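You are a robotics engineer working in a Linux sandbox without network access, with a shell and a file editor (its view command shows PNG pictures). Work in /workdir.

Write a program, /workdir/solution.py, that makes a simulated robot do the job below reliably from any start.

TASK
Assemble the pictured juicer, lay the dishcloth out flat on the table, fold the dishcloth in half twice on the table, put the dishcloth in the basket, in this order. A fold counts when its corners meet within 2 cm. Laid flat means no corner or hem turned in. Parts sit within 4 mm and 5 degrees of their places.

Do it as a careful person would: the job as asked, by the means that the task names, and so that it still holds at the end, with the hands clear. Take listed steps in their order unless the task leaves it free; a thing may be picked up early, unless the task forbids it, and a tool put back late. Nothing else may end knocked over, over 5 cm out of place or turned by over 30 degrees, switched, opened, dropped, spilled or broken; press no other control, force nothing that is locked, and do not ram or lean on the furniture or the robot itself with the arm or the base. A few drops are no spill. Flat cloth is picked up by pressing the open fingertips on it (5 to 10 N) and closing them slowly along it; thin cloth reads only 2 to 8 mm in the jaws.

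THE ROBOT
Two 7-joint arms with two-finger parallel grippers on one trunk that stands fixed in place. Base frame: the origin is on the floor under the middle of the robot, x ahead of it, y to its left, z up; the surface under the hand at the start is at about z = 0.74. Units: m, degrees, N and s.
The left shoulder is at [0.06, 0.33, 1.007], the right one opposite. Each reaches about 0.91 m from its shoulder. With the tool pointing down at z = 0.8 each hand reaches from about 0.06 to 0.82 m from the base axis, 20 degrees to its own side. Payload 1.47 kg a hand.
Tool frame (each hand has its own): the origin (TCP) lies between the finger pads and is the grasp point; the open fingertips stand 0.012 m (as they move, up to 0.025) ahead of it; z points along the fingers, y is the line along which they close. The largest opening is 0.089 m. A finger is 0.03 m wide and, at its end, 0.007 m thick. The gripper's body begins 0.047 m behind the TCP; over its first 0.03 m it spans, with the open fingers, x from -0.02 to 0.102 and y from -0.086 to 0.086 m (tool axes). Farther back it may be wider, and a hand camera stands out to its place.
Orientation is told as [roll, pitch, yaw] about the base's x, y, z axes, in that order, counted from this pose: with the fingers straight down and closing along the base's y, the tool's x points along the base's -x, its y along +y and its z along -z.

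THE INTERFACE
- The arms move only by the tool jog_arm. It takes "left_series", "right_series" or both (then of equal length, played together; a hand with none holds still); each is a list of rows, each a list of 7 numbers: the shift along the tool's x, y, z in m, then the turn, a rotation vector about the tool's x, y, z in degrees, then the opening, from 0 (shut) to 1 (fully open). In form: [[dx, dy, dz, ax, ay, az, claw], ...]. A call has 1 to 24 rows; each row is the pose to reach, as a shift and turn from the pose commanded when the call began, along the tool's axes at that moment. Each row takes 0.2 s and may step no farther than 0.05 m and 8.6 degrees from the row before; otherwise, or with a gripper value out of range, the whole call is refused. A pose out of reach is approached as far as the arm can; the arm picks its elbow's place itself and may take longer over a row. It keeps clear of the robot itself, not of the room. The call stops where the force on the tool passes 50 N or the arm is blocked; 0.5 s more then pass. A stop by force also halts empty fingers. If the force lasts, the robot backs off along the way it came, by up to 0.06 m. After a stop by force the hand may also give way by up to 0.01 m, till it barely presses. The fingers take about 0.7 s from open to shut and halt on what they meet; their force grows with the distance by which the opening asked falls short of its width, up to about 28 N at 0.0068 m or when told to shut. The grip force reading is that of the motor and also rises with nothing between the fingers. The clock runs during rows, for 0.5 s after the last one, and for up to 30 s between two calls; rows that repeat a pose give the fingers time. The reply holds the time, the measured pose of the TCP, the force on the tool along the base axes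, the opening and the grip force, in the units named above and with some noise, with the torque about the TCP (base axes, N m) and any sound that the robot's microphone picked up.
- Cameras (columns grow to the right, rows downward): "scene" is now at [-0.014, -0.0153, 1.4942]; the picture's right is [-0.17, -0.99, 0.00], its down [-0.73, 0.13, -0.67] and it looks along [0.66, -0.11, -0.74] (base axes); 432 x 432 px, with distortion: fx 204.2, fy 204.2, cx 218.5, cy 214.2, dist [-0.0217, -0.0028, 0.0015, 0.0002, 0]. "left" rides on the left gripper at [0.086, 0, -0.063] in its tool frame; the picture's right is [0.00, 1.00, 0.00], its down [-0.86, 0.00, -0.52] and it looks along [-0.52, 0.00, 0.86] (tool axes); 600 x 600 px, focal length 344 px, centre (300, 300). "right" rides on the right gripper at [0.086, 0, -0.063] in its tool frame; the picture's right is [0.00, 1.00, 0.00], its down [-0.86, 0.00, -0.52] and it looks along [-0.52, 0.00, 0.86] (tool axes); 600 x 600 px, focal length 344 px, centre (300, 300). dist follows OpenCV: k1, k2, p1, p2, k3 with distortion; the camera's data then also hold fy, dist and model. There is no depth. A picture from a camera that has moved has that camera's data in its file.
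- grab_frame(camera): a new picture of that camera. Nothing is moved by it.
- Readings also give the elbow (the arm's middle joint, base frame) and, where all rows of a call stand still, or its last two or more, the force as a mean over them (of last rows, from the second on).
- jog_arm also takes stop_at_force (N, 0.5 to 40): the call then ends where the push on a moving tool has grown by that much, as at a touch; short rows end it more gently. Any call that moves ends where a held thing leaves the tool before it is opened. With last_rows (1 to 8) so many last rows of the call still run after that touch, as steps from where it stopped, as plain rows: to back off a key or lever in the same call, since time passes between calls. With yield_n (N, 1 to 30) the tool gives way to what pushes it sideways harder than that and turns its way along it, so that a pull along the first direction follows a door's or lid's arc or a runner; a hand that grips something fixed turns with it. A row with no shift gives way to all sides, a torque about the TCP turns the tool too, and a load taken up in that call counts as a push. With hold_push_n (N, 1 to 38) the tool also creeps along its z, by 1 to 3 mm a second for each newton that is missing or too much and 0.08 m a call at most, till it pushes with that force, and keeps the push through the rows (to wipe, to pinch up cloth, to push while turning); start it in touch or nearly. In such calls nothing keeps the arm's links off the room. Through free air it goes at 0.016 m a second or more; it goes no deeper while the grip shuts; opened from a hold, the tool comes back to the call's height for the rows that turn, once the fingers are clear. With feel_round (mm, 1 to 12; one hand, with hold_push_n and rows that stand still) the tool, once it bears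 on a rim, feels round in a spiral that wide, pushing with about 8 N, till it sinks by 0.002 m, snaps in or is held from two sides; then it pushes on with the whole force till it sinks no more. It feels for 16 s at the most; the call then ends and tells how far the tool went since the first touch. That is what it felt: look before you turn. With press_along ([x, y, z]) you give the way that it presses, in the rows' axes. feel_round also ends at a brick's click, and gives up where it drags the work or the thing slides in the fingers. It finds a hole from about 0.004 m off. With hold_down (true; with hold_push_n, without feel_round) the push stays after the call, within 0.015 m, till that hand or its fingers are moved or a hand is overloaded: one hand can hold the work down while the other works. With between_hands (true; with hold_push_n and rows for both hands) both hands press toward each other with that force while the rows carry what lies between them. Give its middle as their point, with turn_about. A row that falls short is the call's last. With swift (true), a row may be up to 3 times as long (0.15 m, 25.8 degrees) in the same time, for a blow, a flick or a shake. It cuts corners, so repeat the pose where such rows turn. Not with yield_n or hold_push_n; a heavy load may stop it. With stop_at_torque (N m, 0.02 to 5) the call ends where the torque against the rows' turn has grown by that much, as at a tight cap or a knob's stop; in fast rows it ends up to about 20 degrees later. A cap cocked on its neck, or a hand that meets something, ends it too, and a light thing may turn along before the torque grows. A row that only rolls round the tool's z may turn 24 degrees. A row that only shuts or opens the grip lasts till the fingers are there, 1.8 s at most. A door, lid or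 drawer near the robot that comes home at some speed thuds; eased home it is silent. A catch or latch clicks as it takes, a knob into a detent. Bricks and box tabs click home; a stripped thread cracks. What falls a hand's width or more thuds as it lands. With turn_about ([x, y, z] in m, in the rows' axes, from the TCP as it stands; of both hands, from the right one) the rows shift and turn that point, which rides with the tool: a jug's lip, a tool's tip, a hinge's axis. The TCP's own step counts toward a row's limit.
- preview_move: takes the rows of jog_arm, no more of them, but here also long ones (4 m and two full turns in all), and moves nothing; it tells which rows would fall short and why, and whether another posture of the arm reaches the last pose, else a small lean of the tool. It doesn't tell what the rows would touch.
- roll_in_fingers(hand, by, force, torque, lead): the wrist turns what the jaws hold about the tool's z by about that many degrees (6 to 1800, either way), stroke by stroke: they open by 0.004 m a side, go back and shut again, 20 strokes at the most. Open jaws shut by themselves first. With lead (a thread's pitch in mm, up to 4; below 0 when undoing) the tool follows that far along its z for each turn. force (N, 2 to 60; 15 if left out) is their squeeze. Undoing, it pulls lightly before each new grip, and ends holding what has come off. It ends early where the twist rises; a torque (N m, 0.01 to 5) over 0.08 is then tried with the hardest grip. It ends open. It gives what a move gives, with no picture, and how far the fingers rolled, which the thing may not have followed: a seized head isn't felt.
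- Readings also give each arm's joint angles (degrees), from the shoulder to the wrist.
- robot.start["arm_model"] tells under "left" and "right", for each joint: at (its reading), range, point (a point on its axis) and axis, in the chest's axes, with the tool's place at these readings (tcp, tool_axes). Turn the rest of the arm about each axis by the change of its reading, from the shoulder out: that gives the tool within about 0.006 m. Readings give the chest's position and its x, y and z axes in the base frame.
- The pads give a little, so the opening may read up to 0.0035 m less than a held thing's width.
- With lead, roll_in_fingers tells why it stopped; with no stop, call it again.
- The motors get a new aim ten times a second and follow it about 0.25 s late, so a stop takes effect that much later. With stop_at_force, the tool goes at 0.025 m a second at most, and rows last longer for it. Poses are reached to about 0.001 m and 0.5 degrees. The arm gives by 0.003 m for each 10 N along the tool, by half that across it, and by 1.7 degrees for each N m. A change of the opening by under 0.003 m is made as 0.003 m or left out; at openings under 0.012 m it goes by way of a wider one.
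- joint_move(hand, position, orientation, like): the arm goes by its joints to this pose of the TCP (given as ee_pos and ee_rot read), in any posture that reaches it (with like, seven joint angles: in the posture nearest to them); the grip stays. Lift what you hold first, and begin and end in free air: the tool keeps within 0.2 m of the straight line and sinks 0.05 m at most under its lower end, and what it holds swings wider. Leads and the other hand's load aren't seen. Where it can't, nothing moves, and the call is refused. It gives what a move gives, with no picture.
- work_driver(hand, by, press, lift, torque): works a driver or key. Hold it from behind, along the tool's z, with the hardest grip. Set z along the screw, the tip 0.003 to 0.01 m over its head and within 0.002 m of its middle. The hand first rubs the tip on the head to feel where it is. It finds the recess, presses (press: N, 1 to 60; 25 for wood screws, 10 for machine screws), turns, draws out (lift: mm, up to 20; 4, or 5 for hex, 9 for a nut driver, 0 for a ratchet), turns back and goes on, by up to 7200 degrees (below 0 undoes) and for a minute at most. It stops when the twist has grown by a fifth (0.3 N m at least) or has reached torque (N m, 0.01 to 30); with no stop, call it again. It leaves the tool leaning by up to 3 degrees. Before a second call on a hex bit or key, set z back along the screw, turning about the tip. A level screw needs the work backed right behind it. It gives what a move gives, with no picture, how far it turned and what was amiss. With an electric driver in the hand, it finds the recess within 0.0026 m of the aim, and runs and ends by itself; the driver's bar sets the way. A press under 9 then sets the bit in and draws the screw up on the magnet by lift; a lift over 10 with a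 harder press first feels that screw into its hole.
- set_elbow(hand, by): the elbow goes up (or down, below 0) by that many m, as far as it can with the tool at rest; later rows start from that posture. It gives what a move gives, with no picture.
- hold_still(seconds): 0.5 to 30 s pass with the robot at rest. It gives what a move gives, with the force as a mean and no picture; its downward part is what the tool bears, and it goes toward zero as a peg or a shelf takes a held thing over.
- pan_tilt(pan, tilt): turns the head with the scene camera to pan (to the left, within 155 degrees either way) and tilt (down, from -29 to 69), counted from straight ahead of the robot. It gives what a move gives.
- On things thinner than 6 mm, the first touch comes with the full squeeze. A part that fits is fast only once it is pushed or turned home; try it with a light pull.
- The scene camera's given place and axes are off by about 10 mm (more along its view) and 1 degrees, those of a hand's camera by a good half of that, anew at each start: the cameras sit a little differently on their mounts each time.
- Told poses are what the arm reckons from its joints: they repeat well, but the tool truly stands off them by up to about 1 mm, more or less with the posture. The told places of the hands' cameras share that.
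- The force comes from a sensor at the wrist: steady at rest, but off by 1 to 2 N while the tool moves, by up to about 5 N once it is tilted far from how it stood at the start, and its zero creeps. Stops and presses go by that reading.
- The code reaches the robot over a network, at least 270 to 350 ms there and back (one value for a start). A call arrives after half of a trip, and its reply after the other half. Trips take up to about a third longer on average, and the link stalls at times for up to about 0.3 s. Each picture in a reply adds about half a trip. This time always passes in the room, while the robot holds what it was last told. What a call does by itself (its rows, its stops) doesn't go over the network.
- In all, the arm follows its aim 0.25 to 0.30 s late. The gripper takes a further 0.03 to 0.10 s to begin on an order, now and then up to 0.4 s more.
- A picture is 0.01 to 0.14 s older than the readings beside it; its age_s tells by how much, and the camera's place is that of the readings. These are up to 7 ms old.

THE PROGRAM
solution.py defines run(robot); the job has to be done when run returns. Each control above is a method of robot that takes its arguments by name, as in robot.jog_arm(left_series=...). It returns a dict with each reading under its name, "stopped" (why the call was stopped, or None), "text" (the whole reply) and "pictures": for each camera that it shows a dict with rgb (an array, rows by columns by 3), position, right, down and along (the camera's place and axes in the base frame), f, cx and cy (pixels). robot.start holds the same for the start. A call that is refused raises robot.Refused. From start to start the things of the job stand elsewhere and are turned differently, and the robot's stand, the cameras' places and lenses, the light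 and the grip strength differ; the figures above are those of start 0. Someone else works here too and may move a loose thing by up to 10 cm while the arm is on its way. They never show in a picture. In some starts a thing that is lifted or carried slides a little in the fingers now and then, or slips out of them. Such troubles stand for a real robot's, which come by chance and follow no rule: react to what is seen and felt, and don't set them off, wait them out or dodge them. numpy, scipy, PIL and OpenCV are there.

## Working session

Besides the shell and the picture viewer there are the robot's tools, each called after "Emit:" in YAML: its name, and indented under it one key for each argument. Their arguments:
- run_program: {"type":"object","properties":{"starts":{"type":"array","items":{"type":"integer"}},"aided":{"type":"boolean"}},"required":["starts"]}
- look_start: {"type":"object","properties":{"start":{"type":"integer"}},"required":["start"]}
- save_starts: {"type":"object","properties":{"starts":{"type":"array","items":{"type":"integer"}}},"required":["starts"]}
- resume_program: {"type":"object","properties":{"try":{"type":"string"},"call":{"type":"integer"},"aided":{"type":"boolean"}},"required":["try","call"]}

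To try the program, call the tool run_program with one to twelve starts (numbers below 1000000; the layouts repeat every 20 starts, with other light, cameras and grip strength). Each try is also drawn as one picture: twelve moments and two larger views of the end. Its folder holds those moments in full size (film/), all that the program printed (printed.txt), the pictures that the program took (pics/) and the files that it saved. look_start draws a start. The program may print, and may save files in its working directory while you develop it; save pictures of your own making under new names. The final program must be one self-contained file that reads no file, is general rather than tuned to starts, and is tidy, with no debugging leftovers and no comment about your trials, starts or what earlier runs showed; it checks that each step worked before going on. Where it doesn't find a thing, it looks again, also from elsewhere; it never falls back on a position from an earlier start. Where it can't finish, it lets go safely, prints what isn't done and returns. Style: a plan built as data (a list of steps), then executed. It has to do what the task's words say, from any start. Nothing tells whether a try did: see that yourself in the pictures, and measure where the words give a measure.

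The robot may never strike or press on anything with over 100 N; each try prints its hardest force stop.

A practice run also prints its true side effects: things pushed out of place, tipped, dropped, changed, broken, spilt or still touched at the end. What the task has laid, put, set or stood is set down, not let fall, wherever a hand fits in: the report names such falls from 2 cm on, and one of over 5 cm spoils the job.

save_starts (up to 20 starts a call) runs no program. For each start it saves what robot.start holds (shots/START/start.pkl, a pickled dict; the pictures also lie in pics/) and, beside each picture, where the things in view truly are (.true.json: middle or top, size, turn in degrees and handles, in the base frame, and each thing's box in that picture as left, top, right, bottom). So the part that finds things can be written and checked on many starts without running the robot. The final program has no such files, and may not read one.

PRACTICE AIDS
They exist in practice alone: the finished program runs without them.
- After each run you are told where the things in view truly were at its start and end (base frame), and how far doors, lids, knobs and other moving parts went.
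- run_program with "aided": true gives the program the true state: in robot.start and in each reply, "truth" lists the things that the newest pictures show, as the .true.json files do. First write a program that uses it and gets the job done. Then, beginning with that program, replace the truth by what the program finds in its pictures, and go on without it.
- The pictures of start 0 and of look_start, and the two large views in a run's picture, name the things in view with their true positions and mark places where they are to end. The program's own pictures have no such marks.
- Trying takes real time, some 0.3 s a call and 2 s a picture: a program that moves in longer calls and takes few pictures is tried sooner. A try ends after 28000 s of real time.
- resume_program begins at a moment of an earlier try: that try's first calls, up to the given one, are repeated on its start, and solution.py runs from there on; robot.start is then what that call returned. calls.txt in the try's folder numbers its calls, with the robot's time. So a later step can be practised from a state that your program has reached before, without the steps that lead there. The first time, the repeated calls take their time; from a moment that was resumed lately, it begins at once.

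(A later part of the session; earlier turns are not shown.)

```bash
cd /workdir && ls -la . src dev && cat src/a_base.py
```

```text
.:
total 88
drwxr-xr-x  9 agent agent  4096 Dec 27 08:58 .
drwxr-xr-x 22 root  root   4096 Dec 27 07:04 ..
drwxr-xr-x  3 agent agent  4096 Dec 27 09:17 dev
drwxr-xr-x  2 agent agent  4096 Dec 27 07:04 pics
drwxr-xr-x 42 agent agent  4096 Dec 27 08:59 runs
drwxr-xr-x 22 agent agent  4096 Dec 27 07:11 shots
-rw-r--r--  1 agent agent 46836 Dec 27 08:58 solution.py
drwxr-xr-x  2 agent agent  4096 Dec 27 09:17 src
drwxr-xr-x  3 agent agent  4096 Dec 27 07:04 start0
drwxr-xr-x  2 agent agent  4096 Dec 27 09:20 v

dev:
total 140
drwxr-xr-x 3 agent agent 4096 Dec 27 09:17 .
drwxr-xr-x 9 agent agent 4096 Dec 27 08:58 ..
-rwxr-xr-x 1 agent agent  290 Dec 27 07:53 build.sh
drwxr-xr-x 2 agent agent 4096 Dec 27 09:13 cache
-rw-r--r-- 1 agent agent 2870 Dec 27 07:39 cal.py
-rw-r--r-- 1 agent agent 2035 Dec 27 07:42 col.py
-rw-r--r-- 1 agent agent  552 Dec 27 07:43 crop.py
-rw-r--r-- 1 agent agent  362 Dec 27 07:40 data.py
-rw-r--r-- 1 agent agent 3015 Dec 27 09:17 env.py
-rw-r--r-- 1 agent agent 3138 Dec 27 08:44 hook.py
-rw-r--r-- 1 agent agent  655 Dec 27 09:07 jsum.py
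-rw-r--r-- 1 agent agent  824 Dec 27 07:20 k1.py
-rw-r--r-- 1 agent agent  507 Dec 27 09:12 layouts.py
-rw-r--r-- 1 agent agent 7352 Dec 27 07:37 lib0.py
-rw-r--r-- 1 agent agent 1187 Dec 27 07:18 mont.py
-rw-r--r-- 1 agent agent   61 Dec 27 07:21 pr.sh
-rw-r--r-- 1 agent agent 2149 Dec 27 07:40 prof.py
-rw-r--r-- 1 agent agent  922 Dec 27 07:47 prof2.py
-rw-r--r-- 1 agent agent 1739 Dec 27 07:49 prof3.py
-rwxr-xr-x 1 agent agent  407 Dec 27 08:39 sec.sh
-rw-r--r-- 1 agent agent 1065 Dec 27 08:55 slides.py
-rw-r--r-- 1 agent agent  582 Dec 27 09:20 t1.py
-rw-r--r-- 1 agent agent  267 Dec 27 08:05 t2.py
-rw-r--r-- 1 agent agent  786 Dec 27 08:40 t_cal.py
-rw-r--r-- 1 agent agent 1150 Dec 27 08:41 t_cal2.py
-rw-r--r-- 1 agent agent  993 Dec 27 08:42 t_cal3.py
-rw-r--r-- 1 agent agent 1440 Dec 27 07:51 t_find.py
-rw-r--r-- 1 agent agent  658 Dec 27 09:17 t_heap.py
-rw-r--r-- 1 agent agent  321 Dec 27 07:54 t_ik.py
-rw-r--r-- 1 agent agent 1186 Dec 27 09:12 t_lay.py
-rw-r--r-- 1 agent agent  438 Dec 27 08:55 t_reach.py
-rw-r--r-- 1 agent agent  263 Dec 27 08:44 t_sup.py
-rw-r--r-- 1 agent agent 3823 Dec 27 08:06 x1.py
-rw-r--r-- 1 agent agent  620 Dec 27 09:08 x2.py

src:
total 64
drwxr-xr-x 2 agent agent  4096 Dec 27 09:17 .
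drwxr-xr-x 9 agent agent  4096 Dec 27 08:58 ..
-rw-r--r-- 1 agent agent 22572 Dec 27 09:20 a_base.py
-rw-r--r-- 1 agent agent  7650 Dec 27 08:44 b_parts.py
-rw-r--r-- 1 agent agent 15592 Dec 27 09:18 c_juicer.py
-rw-r--r-- 1 agent agent  6523 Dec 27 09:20 d_outline.py
"""Assemble the juicer, spread the dishcloth, fold it twice and lay it in the basket.

Lengths are in metres and angles in degrees, in the base frame.  A tool pose is the
vector [x, y, z, lean_x, lean_y, yaw]: the fingers point down, turned by yaw, and then
lean toward the level direction (lean_x, lean_y) by that vector's length.
"""
import itertools
import math
from dataclasses import dataclass, replace
from functools import cached_property

import cv2
import numpy as np
from scipy.ndimage import gaussian_filter1d
from scipy.optimize import least_squares, minimize
from scipy.spatial.transform import Rotation

TABLE = 0.74
HIGH = 1.12
FULL_OPENING = 0.0888
FINGER_WIDTH = 0.03
HANDS = ("left", "right")
UP = np.array([0.0, 0.0, 1.0])
FINGERS_DOWN = np.diag([-1.0, 1.0, -1.0])
CAMERA_PLACE = np.array([0.086, 0.0, -0.063])
CAMERA_PITCH = 31.1
CAMERA_AXES = np.array([[0, -0.856, -0.517], [1, 0, 0], [0, -0.517, 0.856]])
WRIST_REACH = (0.16, 0.637)
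EXTRA_LEANS = sorted(range(-45, 64, 3), key=abs)


class Trouble(Exception):
    """A step has not worked."""


# ---------------------------------------------------------------- geometry

def length(vector):
    return float(np.linalg.norm(vector))


def unit(vector):
    return np.asarray(vector, float) / (length(vector) + 1e-12)


def toward(angle):
    return np.array([math.cos(math.radians(angle)), math.sin(math.radians(angle))])


def bearing(vector):
    return math.degrees(math.atan2(vector[1], vector[0]))


def across(vector):
    """A level vector turned to the left by a right angle."""
    return np.array([-vector[1], vector[0]])


def wrap(angle, span=360.0):
    return (angle + span / 2) % span - span / 2


def turn(vector):
    return Rotation.from_rotvec(np.radians(vector)).as_matrix()


def pose(xy, z, yaw, lean=(0.0, 0.0)):
    return np.array([xy[0], xy[1], z, lean[0], lean[1], yaw], float)


def shifted(start, xy=(0.0, 0.0), z=0.0):
    return start + pose(xy, z, 0.0)


def at_height(start, z):
    return shifted(start, z=z - start[2])


def axes_of(tool):
    """The tool's x, y and z as columns."""
    return turn([tool[4], -tool[3], 0.0]) @ turn(UP * tool[5]) @ FINGERS_DOWN


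def pose_of(position, axes):
    lean = unit(axes[:2, 2]) * math.degrees(math.acos(np.clip(-axes[2, 2], -1, 1)))
    upright = turn([-lean[1], lean[0], 0.0]) @ axes
    return pose(position, position[2], bearing(-upright[:, 0]), lean)


def tip_ahead(opening):
    """How far the fingertips stand ahead of the tool's origin."""
    return float(np.interp(opening, [0, 0.036, 0.058, 0.075, FULL_OPENING],
                           [0.0257, 0.025, 0.0215, 0.017, 0.012]))


def finger_points(opening):
    """Points on the outside of each finger, in the tool's axes."""
    return np.array([[(x * FINGER_WIDTH / 2, side * (opening / 2 + thick), tip_ahead(opening) - back)
                      for x in (-1, 0, 1)
                      for back, thick in ((0, 0), (0, 0.007), (0.02, 0.012), (0.04, 0.024), (0.059, 0.042),
                                          (0.059, 0))] for side in (-1, 1)])


def tips_at(xy, z, yaw, lean=(0.0, 0.0), opening=0.0):
    """The tool pose that puts the middle between the fingertips at this place."""
    tool = pose(xy, z, yaw, lean)
    tool[:3] -= tip_ahead(opening) * axes_of(tool)[:, 2]
    return tool


def viewpoint(target, distance, yaw, slant=0.0):
    """The tool pose whose camera looks at a point, this far slanted from the vertical."""
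    tool = pose(target, target[2], yaw, toward(yaw) * (slant - CAMERA_PITCH))
    tool[:3] -= axes_of(tool) @ (CAMERA_PLACE + distance * CAMERA_AXES[:, 2])
    return tool


# ---------------------------------------------------------------- pictures

def ramp(value, low, high):
    return np.clip((value - low) / (high - low), 0, 1)


class View:
    """A picture, with its camera's place corrected by the fitted mount."""

    def __init__(self, picture, mount=np.zeros(6), cast=(0.0, 0.0), opening=FULL_OPENING):
        told = np.column_stack([picture["right"], picture["down"], picture["along"]])
        self.place = picture["position"] + told @ mount[:3]
        self.axes = told @ turn(mount[3:])
        self.focal = np.array([picture["f"], picture.get("fy", picture["f"])])
        self.centre = np.array([picture["cx"], picture["cy"]]) - 0.5
        self.rgb = np.ascontiguousarray(picture["rgb"])
        self.cast = cast
        self.fingers = picture["position"] + (finger_points(opening) - CAMERA_PLACE) @ CAMERA_AXES @ told.T
        if picture.get("dist") is not None:
            lens = np.diag([*self.focal, 1.0])
            lens[:2, 2] = self.centre
            self.rgb = cv2.undistort(self.rgb, lens, np.array(picture["dist"], float))

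    def pixels(self, points):
        seen = (points - self.place) @ self.axes
        return seen[..., :2] / np.maximum(seen[..., 2:], 1e-3) * self.focal + self.centre

    def rays(self, pixels):
        flat = (np.asarray(pixels, float) - self.centre) / self.focal
        return np.concatenate([flat, np.ones_like(flat[..., :1])], -1) @ self.axes.T

    def sample(self, image, points):
        """The values of an image of this view where the points appear, zero outside."""
        pixels = self.pixels(points).astype(np.float32)
        values = cv2.remap(image, pixels.reshape(-1, *pixels.shape[-2:]), None, cv2.INTER_LINEAR)
        return values.reshape(pixels.shape[:-1] + image.shape[2:])

    @cached_property
    def light(self):
        return np.log(cv2.GaussianBlur(self.rgb.astype(np.float32), (0, 0), 0.8) + 6)

    @cached_property
    def edges(self):
        return edge_field(self.light, 0.04)

    @cached_property
    def unhidden(self):
        """One where the room shows, zero on the fingers and the gripper's body."""
        hidden = np.zeros(self.rgb.shape[:2], np.float32)
        hidden[-50:] = 1
        for finger in self.pixels(self.fingers).astype(np.int32):
            cv2.fillConvexPoly(hidden, cv2.convexHull(finger), 1)
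        return 1 - cv2.dilate(hidden, np.ones((25, 25)))

    @cached_property
    def tint(self):
        """Red over green and green over blue, as logarithms, without the colour cast."""
        red, green, blue = cv2.split(self.light)
        return red - green - self.cast[0], green - blue - self.cast[1]

    @cached_property
    def colours(self):
        """For each colour, how surely each pixel has it."""
        warm, gold = self.tint
        lit = ramp(self.light.max(2), 3.3, 3.7)
        ranges = {
            "green": ramp(warm, 0.05, -0.08) * ramp(gold, 0.2, 0.35),
            "yellow": ramp(warm, 0.0, 0.08) * ramp(gold - 1.43 * warm, 0.25, 0.5),
            "orange": ramp(warm, 0.5, 0.62) * ramp(gold - 0.5 * warm, -0.1, 0.05),
            "red": ramp(warm - gold, 0.1, 0.34),
            "wicker": ramp(gold - warm, 0.2, 0.36) * ramp(warm, 0.12, 0.22),
            "pale": ramp(np.hypot(warm - 0.08, gold - 0.14), 0.3, 0.2),
            "wood": ramp(np.hypot(warm - 0.4, gold - 0.57), 0.3, 0.2),
        }
        return {name: (share * lit).astype(np.float32) for name, share in ranges.items()}


def edge_field(light, faint):
    """Cosine and sine of twice the edges' normal angle, weighted by their distinctness."""
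    gx = cv2.Sobel(light, cv2.CV_32F, 1, 0, scale=0.125)
    gy = cv2.Sobel(light, cv2.CV_32F, 0, 1, scale=0.125)
    xx, yy, xy = (gx * gx).sum(2), (gy * gy).sum(2), (gx * gy).sum(2)
    size = np.sqrt(xx + yy) + 1e-6
    return np.dstack([xx - yy, 2 * xy]) / (size * (size + faint))[..., None]


def colour_cast(pictures):
    """How far the camera shifts the tint of the wooden top."""
    tints = np.concatenate([np.dstack(View(picture).tint)[:360:4, ::4].reshape(-1, 2) for picture in pictures])
    wood = tints[(tints[:, 0] > 0.18) & (tints[:, 0] < 0.6) & (tints[:, 1] > 0.32)]
    return tuple(float(shift) for shift in np.median(wood, 0) - (0.42, 0.6))


def fit_mount(pictures):
    """The shift and turn of a hand's camera that make the rays of common features meet."""
    views = [View(picture) for picture in pictures]
    sift, features = cv2.SIFT_create(nfeatures=1500, contrastThreshold=0.02), []
    for view in views:
        grey = cv2.cvtColor(view.rgb, cv2.COLOR_RGB2GRAY)
        lit = cv2.erode((cv2.blur(grey, (5, 5)) > 30).astype(np.uint8), np.ones((9, 9), np.uint8))
        keys, marks = sift.detectAndCompute(grey, lit)
        if len(keys) > 10:
            rays = view.rays(np.array([key.pt for key in keys]) - 0.25) @ view.axes
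            features.append((view, rays, np.sqrt(marks / marks.sum(1, keepdims=True))))
    pairs = [((a[0].place, b[0].place), (a[0].axes, b[0].axes), (a[1][m.queryIdx], b[1][m.trainIdx]))
             for a, b in itertools.combinations(features, 2)
             for m, second in cv2.BFMatcher().knnMatch(a[2], b[2], k=2)
             if m.distance < 0.8 * second.distance]
    if len(pairs) < 60:
        raise Trouble("the camera shows too little to be calibrated")
    places, axes, rays = (np.array(column) for column in zip(*pairs))

    def meet(mount):
        origin = places + axes @ mount[:3]
        way = np.einsum("npab,npb->npa", axes @ turn(mount[3:]), rays)
        base, normal = origin[:, 1] - origin[:, 0], np.cross(way[:, 0], way[:, 1])
        size = np.linalg.norm(normal, axis=1) + 1e-9
        depth = (np.cross(base, way[:, 1]) * normal).sum(1) / size ** 2
        return (base * normal).sum(1) / size, origin[:, 0, 2] + depth * way[:, 0, 2], size

    mount, spread = np.zeros(6), np.array([0.005] * 3 + [0.6] * 3)
    for gate in (0.025, 0.008, 0.003, 0.0015):
        miss, height, size = meet(mount)
        good = (abs(miss) < gate) & (height > TABLE - 0.04) & (height < TABLE + 0.3) & (size > 0.05)
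        mount = least_squares(lambda m: np.r_[meet(m)[0][good], 0.0005 * m / spread], mount,
                              loss="soft_l1", f_scale=gate / 4, x_scale=spread).x
    return mount


class Map:
    """A level grid of points; rows run along x and columns along y."""

    def __init__(self, centre, half, step):
        self.step = step
        self.origin = np.asarray(centre[:2], float) - half
        counts = np.ceil(2 * np.broadcast_to(half, 2) / step).astype(int) + 1
        self.xy = self.origin + step * np.moveaxis(np.indices(counts), 0, -1)

    def of(self, view, image, z):
        return view.sample(image, np.dstack([self.xy, np.full(self.xy.shape[:2], z)]))

    def peak(self, image):
        return self.xy[np.unravel_index(np.argmax(image), image.shape)]


# ---------------------------------------------------------------- the robot

class Arm:
    """The kinematics of one arm."""

    def __init__(self, start, hand):
        model = start["arm_model"][hand]
        chest, origin = np.array(start["chest axes"]).T, np.array(start["chest position"])
        self.sign = 1 if hand == "left" else -1
        self.angles = np.array(model["at"], float)
        self.low, self.high = np.array(model["range"], float).T
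        self.points = np.array(model["point"]) @ chest.T + origin
        self.hinges = np.array([unit(chest @ axis) for axis in model["axis"]])
        self.tcp = chest @ model["tcp"] + origin
        self.axes = Rotation.from_matrix(chest @ np.array(model["tool_axes"]).T).as_matrix()
        wrist = (self.tcp - self.points[5]) @ self.axes
        self.wrist_back, self.wrist_aside = wrist[2], length(wrist[:2])

    def heading(self, xy):
        return bearing(np.asarray(xy[:2]) - self.points[0, :2])

    def roll(self, tool):
        """How far the wrist is rolled from the middle of its range."""
        return wrap(tool[5] - self.heading(tool) - 180)

    def strain(self, tool):
        """By how much the wrist would be too far from the shoulder, or too near to it."""
        hand = (tool[:3] - self.points[0]) @ axes_of(tool)
        span = math.hypot(hand[2] - self.wrist_back, length(hand[:2]) - self.wrist_aside)
        return max(span - WRIST_REACH[1], WRIST_REACH[0] - span, 0.0)

    def leaning(self, xy, z, yaw, lean=(0.0, 0.0), opening=0.0):
        """The pose with the fingertips at a place, leaning as much more as the reach needs."""
        outward = toward(self.heading(xy))
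        tools = [tips_at(xy, z, yaw, lean + extra * outward, opening) for extra in EXTRA_LEANS]
        return min(tools, key=self.strain)

    def nearest(self, tool):
        """The pose itself, or the nearest one toward the shoulder that does not stretch the arm."""
        inward = -0.01 * toward(self.heading(tool))
        return min((shifted(tool, count * inward) for count in range(20)), key=self.strain)

    def arc(self, start, end):
        """Poses that lead round the shoulder from one pose to another."""
        shoulder, ends = self.points[0, :2], []
        for tool in (start, end):
            ends.append([length(tool[:2] - shoulder), self.heading(tool), *tool[2:5], self.roll(tool)])
        count = 1 + int(abs(ends[1][1] - ends[0][1]) / 25)
        return [pose(shoulder + radius * toward(heading), z, heading + 180 + roll, lean)
                for radius, heading, z, *lean, roll in np.linspace(*ends, count + 1)[1:]]

    def solve(self, tool, margin=2.0):
        """Joint angles with the elbow up for a pose, or None if it is out of reach."""
        angles = np.array([-self.sign * self.heading(tool), 10, 0, 110, 0, 60,
                           np.clip(self.sign * self.roll(tool), -165, 165)], float)
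        wanted = axes_of(tool)
        for count in range(70):
            axes, shift, points, hinges = np.eye(3), np.zeros(3), [], []
            for point, hinge, step in zip(self.points, self.hinges,
                                          turn(self.hinges * (angles - self.angles)[:, None])):
                points.append(axes @ point + shift)
                hinges.append(axes @ hinge)
                axes = axes @ step
                shift = points[-1] - axes @ point
            tcp = axes @ self.tcp + shift
            twist = Rotation.from_matrix(wanted @ (axes @ self.axes).T).as_rotvec()
            miss = np.r_[tool[:3] - tcp, 0.3 * twist]
            if count > 12 and length(miss) < 5e-4:
                return angles
            jacobian = np.vstack([np.cross(hinges, tcp - np.array(points)).T, 0.3 * np.array(hinges).T])
            inverse = jacobian.T @ np.linalg.inv(jacobian @ jacobian.T + 4e-4 * np.eye(6))
            change = np.degrees(inverse @ miss)
            if count < 40:
                change -= (np.eye(7) - inverse @ jacobian) @ (angles * [0, 0, 0.3, 0, 0.1, 0, 0])
            change *= min(1, 17 / (abs(change).max() + 1e-9))
            angles = np.clip(angles + change, self.low + margin, self.high - margin)
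        return None


class Body:
    """The robot, moved by poses in the base frame."""

    def __init__(self, robot):
        self.robot, self.reading = robot, robot.start
        self.arms = {hand: Arm(robot.start, hand) for hand in HANDS}
        self.opening = {hand: self.width(hand) for hand in HANDS}
        self.aim = {hand: self.tool(hand) for hand in HANDS}
        self.cameras = {}

    def tool(self, hand):
        """The measured pose, with its yaw counted along the wrist's range."""
        arm = self.arms[hand]
        axes = Rotation.from_euler("xyz", self.reading[hand + "_ee_rot"], degrees=True).as_matrix()
        tool = pose_of(np.array(self.reading[hand + "_ee_pos"], float), axes @ FINGERS_DOWN)
        rough = arm.heading(tool) + 180 + arm.sign * self.reading[hand + "_joint angles"][6]
        tool[5] = rough + wrap(tool[5] - rough)
        return tool

    def width(self, hand):
        return self.reading[hand + "_grip_width"]

    def force(self, hand):
        return np.array(self.reading.get(hand + "_mean force", self.reading[hand + "_wrist_force"]))

    def heard_click(self):
        return any(sound in str(self.reading.get("heard")) for sound in ("snap", "click"))

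    def reaches(self, hand, *tools):
        arm = self.arms[hand]
        return all(abs(arm.roll(tool)) < 165 and arm.solve(tool, 4.0) is not None for tool in tools)

    def rows(self, ways, step):
        """Cut the ways into rows that the hands play together."""
        rows = {hand: [np.r_[self.aim[hand], self.opening[hand]]] for hand in ways}
        for goals in zip(*ways.values()):
            spans = {}
            for hand, goal in zip(ways, goals):
                arm, last = self.arms[hand], rows[hand][-1]
                span = np.r_[goal, last[6]][:7] - last
                span[5] = wrap(span[5])
                if abs(span[5]) > 20:
                    span[5] = arm.heading(goal) + 180 + arm.roll(goal) - last[5]
                spans[hand] = span
            count = max(math.ceil(max(length(span[:3]) / step, (length(span[3:5]) + abs(span[5])) / 8.4, 1))
                        for span in spans.values())
            for hand, span in spans.items():
                rows[hand] += list(np.linspace(rows[hand][-1], rows[hand][-1] + span, count + 1)[1:])
        return {hand: series[1:] for hand, series in rows.items()}

    def follow(self, ways, step=0.04, wait=0, **options):
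        """Lead the hands through equally many poses each; tell whether they were stopped.

        A seventh number in a pose is the opening to reach with it.
        """
        rows = {hand: series + series[-1:] * wait for hand, series in self.rows(ways, step).items()}
        for first in range(0, max(map(len, rows.values())), 24):
            series = {}
            for hand in ways:
                base, axes = self.aim[hand], axes_of(self.aim[hand])
                series[hand + "_series"] = [
                    [*((row[:3] - base[:3]) @ axes).tolist(),
                     *Rotation.from_matrix(axes.T @ axes_of(row)).as_rotvec(degrees=True).tolist(),
                     float(np.clip(row[6] / FULL_OPENING, 0, 1))] for row in rows[hand][first:first + 24]]
            self.reading = self.robot.jog_arm(**series, **options)
            for hand in ways:
                self.note_end(hand, rows[hand][first:first + 24], options)
            if self.halted():
                break
        return self.halted()

    def halted(self):
        return bool(self.reading["stopped"]) or "out of reach" in self.reading["text"]

    def note_end(self, hand, rows, options=()):
        """Keep track of the commanded pose, which the next call's rows count from."""
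        tool, end = self.tool(hand), rows[-1].copy()
        if self.halted():
            way = np.array([np.r_[self.aim[hand], self.opening[hand]], *rows])
            way = np.linspace(way[:-1], way[1:], 50, axis=1).reshape(-1, 7)[::-1]
            end = way[np.argmin(np.linalg.norm((way[:, :6] - tool) * [1, 1, 1, 0.001, 0.001, 0.001], axis=1))]
        unloaded = tool[:3] - 0.0003 * self.force(hand) * (length(self.force(hand)) > 3)
        if "feel_round" in options:
            end[:3] = unloaded
        elif "hold_push_n" in options:
            along = axes_of(end)[:, 2]
            end[:3] += along * (along @ (unloaded - end[:3]))
        if length(end[:3] - unloaded) > 0.004 or length(end[3:6] - tool[3:]) > 3:
            end[:6] = np.r_[unloaded, tool[3:]]
        self.aim[hand], self.opening[hand] = end[:6], end[6]

    def move(self, hand, *goals, **options):
        return self.follow({hand: goals}, **options)

    def settle(self, hand, goal):
        """Go to a pose in free air and take up what is left of the miss."""
        self.move(hand, goal, wait=1)
        for _ in range(2):
            miss = self.tool(hand)[:3] - goal[:3]
            if length(miss) < 0.0009:
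                break
            self.aim[hand][:3] += 0.7 * miss
            self.move(hand, goal, wait=1)

    def grip(self, hand, opening, rows=1):
        openings = np.linspace(self.opening[hand], opening, rows + 1)[1:]
        self.move(hand, *(np.r_[self.aim[hand], each] for each in openings), wait=2)

    def rise(self, hand, z=HIGH):
        tool = self.aim[hand]
        if tool[2] < z - 0.01:
            self.move(hand, at_height(tool, min(z, tool[2] + 0.05)), self.arms[hand].nearest(at_height(tool, z)))

    def swing(self, hand, goal):
        """Go by the joints, high above the table, into the posture with the elbow up."""
        self.rise(hand, min(HIGH, goal[2]))
        angles = self.arms[hand].solve(goal)
        if angles is None:
            raise Trouble(f"the {hand} hand cannot reach a pose")
        told = Rotation.from_matrix(axes_of(goal) @ FINGERS_DOWN).as_euler("xyz", degrees=True)
        try:
            self.reading = self.robot.joint_move(hand=hand, position=goal[:3].tolist(),
                                                 orientation=told.tolist(), like=angles.tolist())
        except self.robot.Refused:
            self.move(hand, goal)
        else:
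            self.aim[hand] = self.tool(hand)
            self.note_end(hand, [np.r_[goal[:5], self.aim[hand][5] + wrap(goal[5] - self.aim[hand][5]),
                                       self.opening[hand]]])

    def travel(self, hand, goal, level, opening=None):
        """Take a hand to a pose by way of a height that clears what is in between."""
        arm = self.arms[hand]
        start, end = (arm.nearest(at_height(tool, max(level, tool[2]))) for tool in (self.aim[hand], goal))
        way = [start, start] if self.aim[hand][2] < level - 0.005 else []
        way += arm.arc(start, end)
        way[-1] = np.r_[end, self.opening[hand] if opening is None else opening]
        if self.move(hand, *way, goal):
            self.swing(hand, arm.nearest(at_height(goal, max(goal[2], level + 0.08))))
            if self.move(hand, np.r_[goal, way[-1][6]]):
                raise Trouble(f"the {hand} hand is held up on its way")

    def park(self, hand):
        self.swing(hand, pose((0.3, 0.55 * self.arms[hand].sign), HIGH, 180))

    def picture(self, camera):
        return self.robot.grab_frame(camera=camera)["pictures"][camera]

    def look(self, hand):
        return View(self.picture(hand), *self.cameras[hand], self.width(hand))

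    def survey(self, hand, viewpoints):
        """Pictures from several poses; the first survey also calibrates the camera."""
        pictures = []
        for tool in viewpoints:
            self.swing(hand, tool)
            if self.opening[hand] < FULL_OPENING - 0.004:
                self.grip(hand, FULL_OPENING)
            pictures.append(self.picture(hand))
        if hand not in self.cameras:
            self.cameras[hand] = fit_mount(pictures), colour_cast(pictures)
        return [View(picture, *self.cameras[hand]) for picture in pictures]
```

```bash
cd /workdir && cat src/c_juicer.py
```

```text
# ---------------------------------------------------------------- assembling the juicer

@dataclass(frozen=True)
class Fitting:
    """How a part is taken and where it sits.

    The fingertips reach down to `tips` over its foot and `aside` from its axis, around a
    spot `width` thick.  Seated, its foot is `seat` over the foot of `base`, the part that
    centres it, and has `play` to either side.  It wedges in over the last `taper` of the way.
    """
    part: Part
    base: Part
    seat: float
    tips: float
    width: float
    aside: float = 0.0
    play: float = 0.0
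    taper: float = 0.0
    clicks: bool = False


CUP_TAPER = 4.5
HANDLE_BEARING = -90.0
PITCHES = (0, 7, -7, 14, -14)
PART_SURVEY = (((0.45, 0.3), 0.46, 40, 31), ((0.48, 0.25), 0.42, 90, 10), ((0.45, 0.35), 0.42, 180, 0),
               ((0.5, 0.1), 0.46, 180, -20), ((0.45, 0.15), 0.42, 260, 10))
CLOTH_SURVEY = (((0.45, -0.3), 0.42, 180, 0), ((0.6, -0.15), 0.47, 180, -25), ((0.5, -0.1), 0.42, 100, 10),
                ((0.5, -0.15), 0.42, 260, 10), ((0.55, -0.1), 0.48, 320, 31))


def survey(body, hand, stations):
    return body.survey(hand, [viewpoint((*xy, TABLE), *rest) for xy, *rest in stations])


def hand_points(tool, opening):
    """Points on the outside of the fingers and under the gripper's body."""
    body = itertools.product(np.linspace(-0.02, 0.102, 7), np.linspace(-0.05, 0.05, 5), [-0.047])
    return np.vstack([*finger_points(opening), *body]) @ axes_of(tool).T + tool[:3]


def carried(tool, start, end, twist=0.0):
    """The tool pose that takes a held part from one sighting to another, twisted on its axis."""
    change = end.axes @ turn(twist * UP) @ start.axes.T
    return pose_of(end.foot + change @ (tool[:3] - start.foot), change @ axes_of(tool))


class Juicer:
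    """The parts, where they were last seen, and the left hand's work on them."""

    def __init__(self, body):
        self.body = body
        self.seen, self.homes, self.stack, self.views = {}, {}, [STAND], []
        self.handle = HANDLE_BEARING

    # Looking

    def search(self):
        """Find the stand and the loose parts from high above."""
        self.body.park("right")
        self.views, taken = survey(self.body, "left", PART_SURVEY), []
        for part in PARTS:
            if part is STAND or part not in self.stack:
                seen = scan_rings(part, self.views, np.array([0.5, 0.22, TRAY]), (0.3, 0.44), 0.002, taken)
                log("search", part.name, seen, SPY.foot(part))
                if seen.score > 0.5 or part not in self.seen:
                    taken.append((seen.foot, part.radius))
                    self.note(part, replace(seen, foot=np.r_[seen.foot[:2], support(part, self.views, seen)]))

    def note(self, part, seen):
        """Remember where a part is; the parts that are assembled move together."""
        shift = np.r_[(seen.foot - self.seen.get(part, seen).foot)[:2], 0]
        if part in self.stack and length(shift) > 0.004:
            for other in self.stack:
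                self.seen[other] = replace(self.seen[other], foot=self.seen[other].foot + shift)
        self.seen[part] = seen
        if self.is_loose(part):
            self.homes[part] = seen

    def is_loose(self, part):
        return self.seen[part].foot[2] < TRAY + 0.002

    def from_above(self, part, rolls=(0, 45, -45, 90, -90)):
        """A picture from as straight above a part as the arm can get."""
        body, target = self.body, self.seen[part].foot + part.height * UP
        inward = body.arms["left"].heading(target) + 180
        for slant, roll in itertools.product((0, 15, 30), rolls):
            tool = viewpoint(target, 0.19, inward + roll, slant)
            if body.reaches("left", tool, at_height(tool, max(tool[2], self.level()))):
                self.travel(tool, FULL_OPENING)
                return body.look("left")
        raise Trouble(f"the {part.name} is out of reach")

    def true_up(self):
        """Shift the left camera's mount so that the stand is seen in one place from all sides."""
        terms, feet = [], []
        for roll in (100, -100, 0):
            view = self.from_above(STAND, (roll, roll / 2, 0))
            seen = fit_rings(STAND, [view], scan_rings(STAND, [view], self.seen[STAND].foot, 0.008))
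            terms.append(np.c_[np.eye(2), -view.axes[:2, :2]])
            feet.append(seen.foot[:2] - self.seen[STAND].foot[:2])
        terms, feet = np.vstack([*terms, np.diag([0, 0, 0.2, 0.2])]), np.r_[np.ravel(feet), np.zeros(4)]
        answer = np.linalg.lstsq(terms, feet)[0]
        log("true_up", answer, terms @ answer - feet)
        if abs(terms @ answer - feet).max() < 0.001:
            self.body.cameras["left"][0][:2] += answer[2:]

    def locate(self, part):
        """Measure a part from above; look farther afield if it has gone."""
        for _ in range(4):
            view, foot = self.from_above(part), self.seen[part].foot
            near = scan_rings(part, [view], foot, 0.008)
            log("locate", part.name, near, SPY.foot(part))
            if near.score > 0.58:
                self.note(part, fit_rings(part, [view], near))
                return view
            taken = [(seen.foot, other.radius) for other, seen in self.seen.items()
                     if other is not part and not (part in self.stack and other in self.stack)]
            far = scan_rings(part, [view], foot, 0.14, 0.002, taken)
            log("  far", far)
            if far.score < 0.55:
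                self.search()
            elif part in self.stack:
                self.note(part, far)
            else:
                self.note(part, replace(far, foot=np.r_[far.foot[:2], support(part, [view], far)]))
        raise Trouble(f"the {part.name} is not to be seen standing anywhere")

    # Moving

    def top(self, parts):
        return max(self.seen[part].foot[2] + part.height for part in parts)

    def level(self):
        """The height at which the empty hand clears all parts."""
        return self.top(self.seen) + 0.06

    def travel(self, goal, opening=None, hanging=0.0):
        """Take the left hand to a pose, over all the parts on the way."""
        self.body.travel("left", goal, self.level() + hanging, opening)

    def clearance(self, part, tool, opening):
        points, least = hand_points(tool, opening), 0.015
        for other, seen in self.seen.items():
            if other is not part:
                radius = 0.092 if other is CUP else other.radius
                beside = np.linalg.norm(points[:, :2] - seen.foot[:2], axis=1) - radius
                least = min(least, np.maximum(beside, points[:, 2] - seen.foot[2] - other.height).min())
        return least

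    def grasps(self, fitting, views):
        """Ways to take an upright part, as (side, yaw, lean, yaw at its seat)."""
        part, level = fitting.part, np.zeros(2)
        if part is CUP:
            handle = handle_bearing(views, self.seen[part])
            return [(handle + 180, handle + flip, toward(handle) * CUP_TAPER, HANDLE_BEARING + flip)
                    for flip in (-90, 90)]
        if part is SIEVE:
            tab = tab_bearing(views, self.seen[part])
            return [(side, side, level, self.handle + 180) for side in (tab, tab + 180)]
        return [(0, yaw, level, self.handle + 180) for yaw in range(0, 360, 15)]

    def choose_grasp(self, fitting, views, opening):
        """The reachable grasp with the most room, and the hand's yaw at the part's seat."""
        part, arm, choices = fitting.part, self.body.arms["left"], []
        for (side, yaw, lean, seat_yaw), pitch in itertools.product(self.grasps(fitting, views), PITCHES):
            tips = fitting.tips + FINGER_WIDTH / 2 * abs(toward(pitch)[1])
            tool = tips_at(fitting.aside * toward(side), tips, yaw, lean + pitch * toward(yaw), fitting.width)
            tool = carried(tool, Sighting(np.zeros(3)), self.seen[part])
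            rolls = abs(arm.roll(tool)) + abs(arm.roll(pose(self.seen[STAND].foot, 0, seat_yaw)))
            camera_to_leaflet = max(0.3, -toward(yaw)[0]) * (part is SIEVE)
            merit = (self.clearance(part, tool, opening) - 0.02 * camera_to_leaflet - 1e-5 * rolls
                     - 0.001 * abs(pitch))
            choices.append((merit, tool, seat_yaw))
        for _, tool, seat_yaw in sorted(choices, key=lambda choice: -choice[0]):
            if self.body.reaches("left", tool, at_height(tool, self.level() + fitting.tips)):
                return tool, seat_yaw
        raise Trouble(f"the {part.name} is out of reach")

    def holds(self, fitting):
        return -0.0033 < self.body.width("left") - fitting.width < 0.0022

    def let_go(self, fitting, seen):
        body = self.body
        body.grip("left", fitting.width + 0.008, rows=2)
        self.seen[fitting.part] = seen
        body.move("left", at_height(body.aim["left"], seen.foot[2] + fitting.part.height + 0.045))

    def take(self, fitting):
        """Grasp a part and lift it; tell how it is held, or None if that has not worked."""
        body, part = self.body, fitting.part
        above = self.locate(part)
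        seen, opening = self.seen[part], fitting.width + (0.022 if fitting.width < 0.02 else 0.014)
        tool, _ = self.choose_grasp(fitting, [above, *self.views], opening)
        self.travel(at_height(tool, seen.foot[2] + part.height + 0.085), FULL_OPENING)
        slanted = body.look("left")
        again = fit_rings(part, [slanted], seen)
        log("take", seen, again, SPY.foot(part))
        if again.score < 0.4 or length(again.foot - seen.foot) > 0.004:
            return None
        tool, seat_yaw = self.choose_grasp(fitting, [above, slanted], opening)
        body.settle("left", np.r_[at_height(tool, max(tool[2], seen.foot[2] + part.height + 0.034)), opening])
        if body.move("left", tool, stop_at_force=6):
            return None
        body.grip("left", 0, rows=4)
        if not self.holds(fitting):
            body.grip("left", opening)
            return None
        grasp = body.tool("left")
        if not fitting.aside:
            closing = axes_of(grasp)[:, 1]
            seen = replace(seen, foot=seen.foot - closing * (closing @ (seen.foot - grasp[:3])))
        log("held", seen, SPY.foot(part))
        body.move("left", shifted(body.aim["left"], z=0.02), step=0.01)
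        return grasp, seen, seat_yaw

    def seat_of(self, fitting):
        """Where a part belongs: on its base, and as near the stand's axis as its play allows."""
        foot = self.seen[fitting.base].foot + fitting.seat * UP
        off = (self.seen[STAND].foot - foot)[:2]
        return Sighting(foot + np.r_[unit(off) * min(length(off), fitting.play), 0])

    def lower(self, seat, force=4):
        """Lower the held part till it bears; tell how far short of its seat that is."""
        self.body.move("left", shifted(seat, z=-0.008), stop_at_force=force, step=0.003)
        return self.body.tool("left")[2] - seat[2]

    def insert(self, fitting, seat):
        """Lower the held part into its seat, feeling for it if it lands on a rim."""
        body, slack = self.body, 0.004 if fitting.clicks else 0.0025
        short = self.lower(seat)
        log("touch", round(short * 1000, 1), SPY.foot(fitting.part), SPY.foot(fitting.base))
        if slack < short < fitting.taper and self.holds(fitting):
            short = self.lower(seat, force=9)
            log("pushed", round(short * 1000, 1), SPY.foot(fitting.part), SPY.foot(fitting.base))
        if slack < short < 0.03 and self.holds(fitting):
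            body.move("left", body.aim["left"], wait=3, hold_push_n=9, feel_round=5)
            body.move("left", shifted(body.aim["left"], z=0.003))
            short = self.lower(at_height(body.aim["left"], seat[2]))
            log("felt", round(short * 1000, 1), SPY.foot(fitting.part), SPY.foot(fitting.base))
        return -0.004 < short < slack and self.holds(fitting)

    def put(self, fitting, grasp, held, seat_yaw):
        """Set the held part in its seat, or back where it stood if it does not go in."""
        body, goal = self.body, self.seat_of(fitting)
        seat = carried(grasp, held, goal, seat_yaw - grasp[5])
        over = shifted(seat, z=self.top(self.stack) - goal.foot[2] + 0.022)
        self.travel(over, hanging=fitting.tips)
        body.settle("left", over)
        if self.holds(fitting) and self.insert(fitting, seat):
            self.let_go(fitting, goal)
            return True
        if self.holds(fitting):
            home = self.homes[fitting.part]
            back = carried(grasp, held, home)
            self.travel(shifted(back, z=0.035), hanging=fitting.tips + 0.015)
            self.lower(back)
            self.let_go(fitting, home)
        return False

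    def press(self, fitting):
        """Press a part home with the shut fingertips; tell whether it is home."""
        body, seen = self.body, self.seen[fitting.part]
        tool = tips_at(seen.foot, seen.foot[2] + fitting.part.height, body.aim["left"][5])
        for force in (28, 36):
            self.travel(shifted(tool, z=0.03), 0.0)
            body.settle("left", shifted(tool, z=0.01))
            body.move("left", shifted(tool, z=-0.016), stop_at_force=force, step=0.002)
            clicked, short = body.heard_click(), body.tool("left")[2] - tool[2]
            log("press", round(short * 1000, 1), clicked, SPY.foot(fitting.part))
            body.move("left", shifted(tool, z=0.02))
            if clicked:
                return True
        return abs(short) < 0.002

    def sits(self, fitting):
        """Whether the part is seen level in its place."""
        part, goal = fitting.part, self.seen[fitting.base].foot + fitting.seat * UP
        view = self.from_above(part)
        seen = self.seen[part] = fit_rings(part, [view], scan_rings(part, [view], goal, 0.012))
        log("sits", seen, SPY.foot(part), "\n   fit5", fit_rings(part, [view], seen, 5))
        if part is CUP:
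            self.handle = handle_bearing([view], seen)
        if part in (SIEVE, LIME, LEMON):
            strainer = fit_rings(STRAINER, [view], self.seen[STRAINER])
            log("   strainer", strainer, SPY.foot(STRAINER))
            self.note(STRAINER, strainer)
            goal[:2] = strainer.foot[:2]
        return seen.score > 0.5 and length(seen.foot - goal) < 0.004

    def fit(self, fitting):
        """Put one part on the juicer."""
        log("=====", fitting.part.name)
        for attempt in range(6):
            if (attempt or fitting.base is STAND) and self.is_loose(fitting.part):
                self.locate(self.stack[-1])
            taken = self.take(fitting)
            if (taken and self.put(fitting, *taken) and (not fitting.clicks or self.press(fitting))
                    and self.sits(fitting)):
                self.stack.append(fitting.part)
                return
            log("RETRY", SPY.foot(fitting.part))
        raise Trouble(f"the {fitting.part.name} does not sit in its place")


FITTINGS = (
    Fitting(CUP, STAND, seat=0.016, tips=0.05, width=0.0056, aside=0.0507, taper=0.009),
    Fitting(STRAINER, CUP, seat=0.063, tips=0.006, width=0.01, play=0.001),
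    Fitting(SIEVE, STRAINER, seat=0.004, tips=0.007, width=0.004, aside=0.03, play=0.0005),
    Fitting(LIME, STRAINER, seat=0.004, tips=0.005, width=0.038, clicks=True),
    Fitting(LEMON, LIME, seat=0.0, tips=0.005, width=0.058),
    Fitting(DOME, STRAINER, seat=0.016, tips=0.0555, width=0.012, play=0.001),
    Fitting(GRIP, DOME, seat=0.0545, tips=0.006, width=0.029, clicks=True),
)
```

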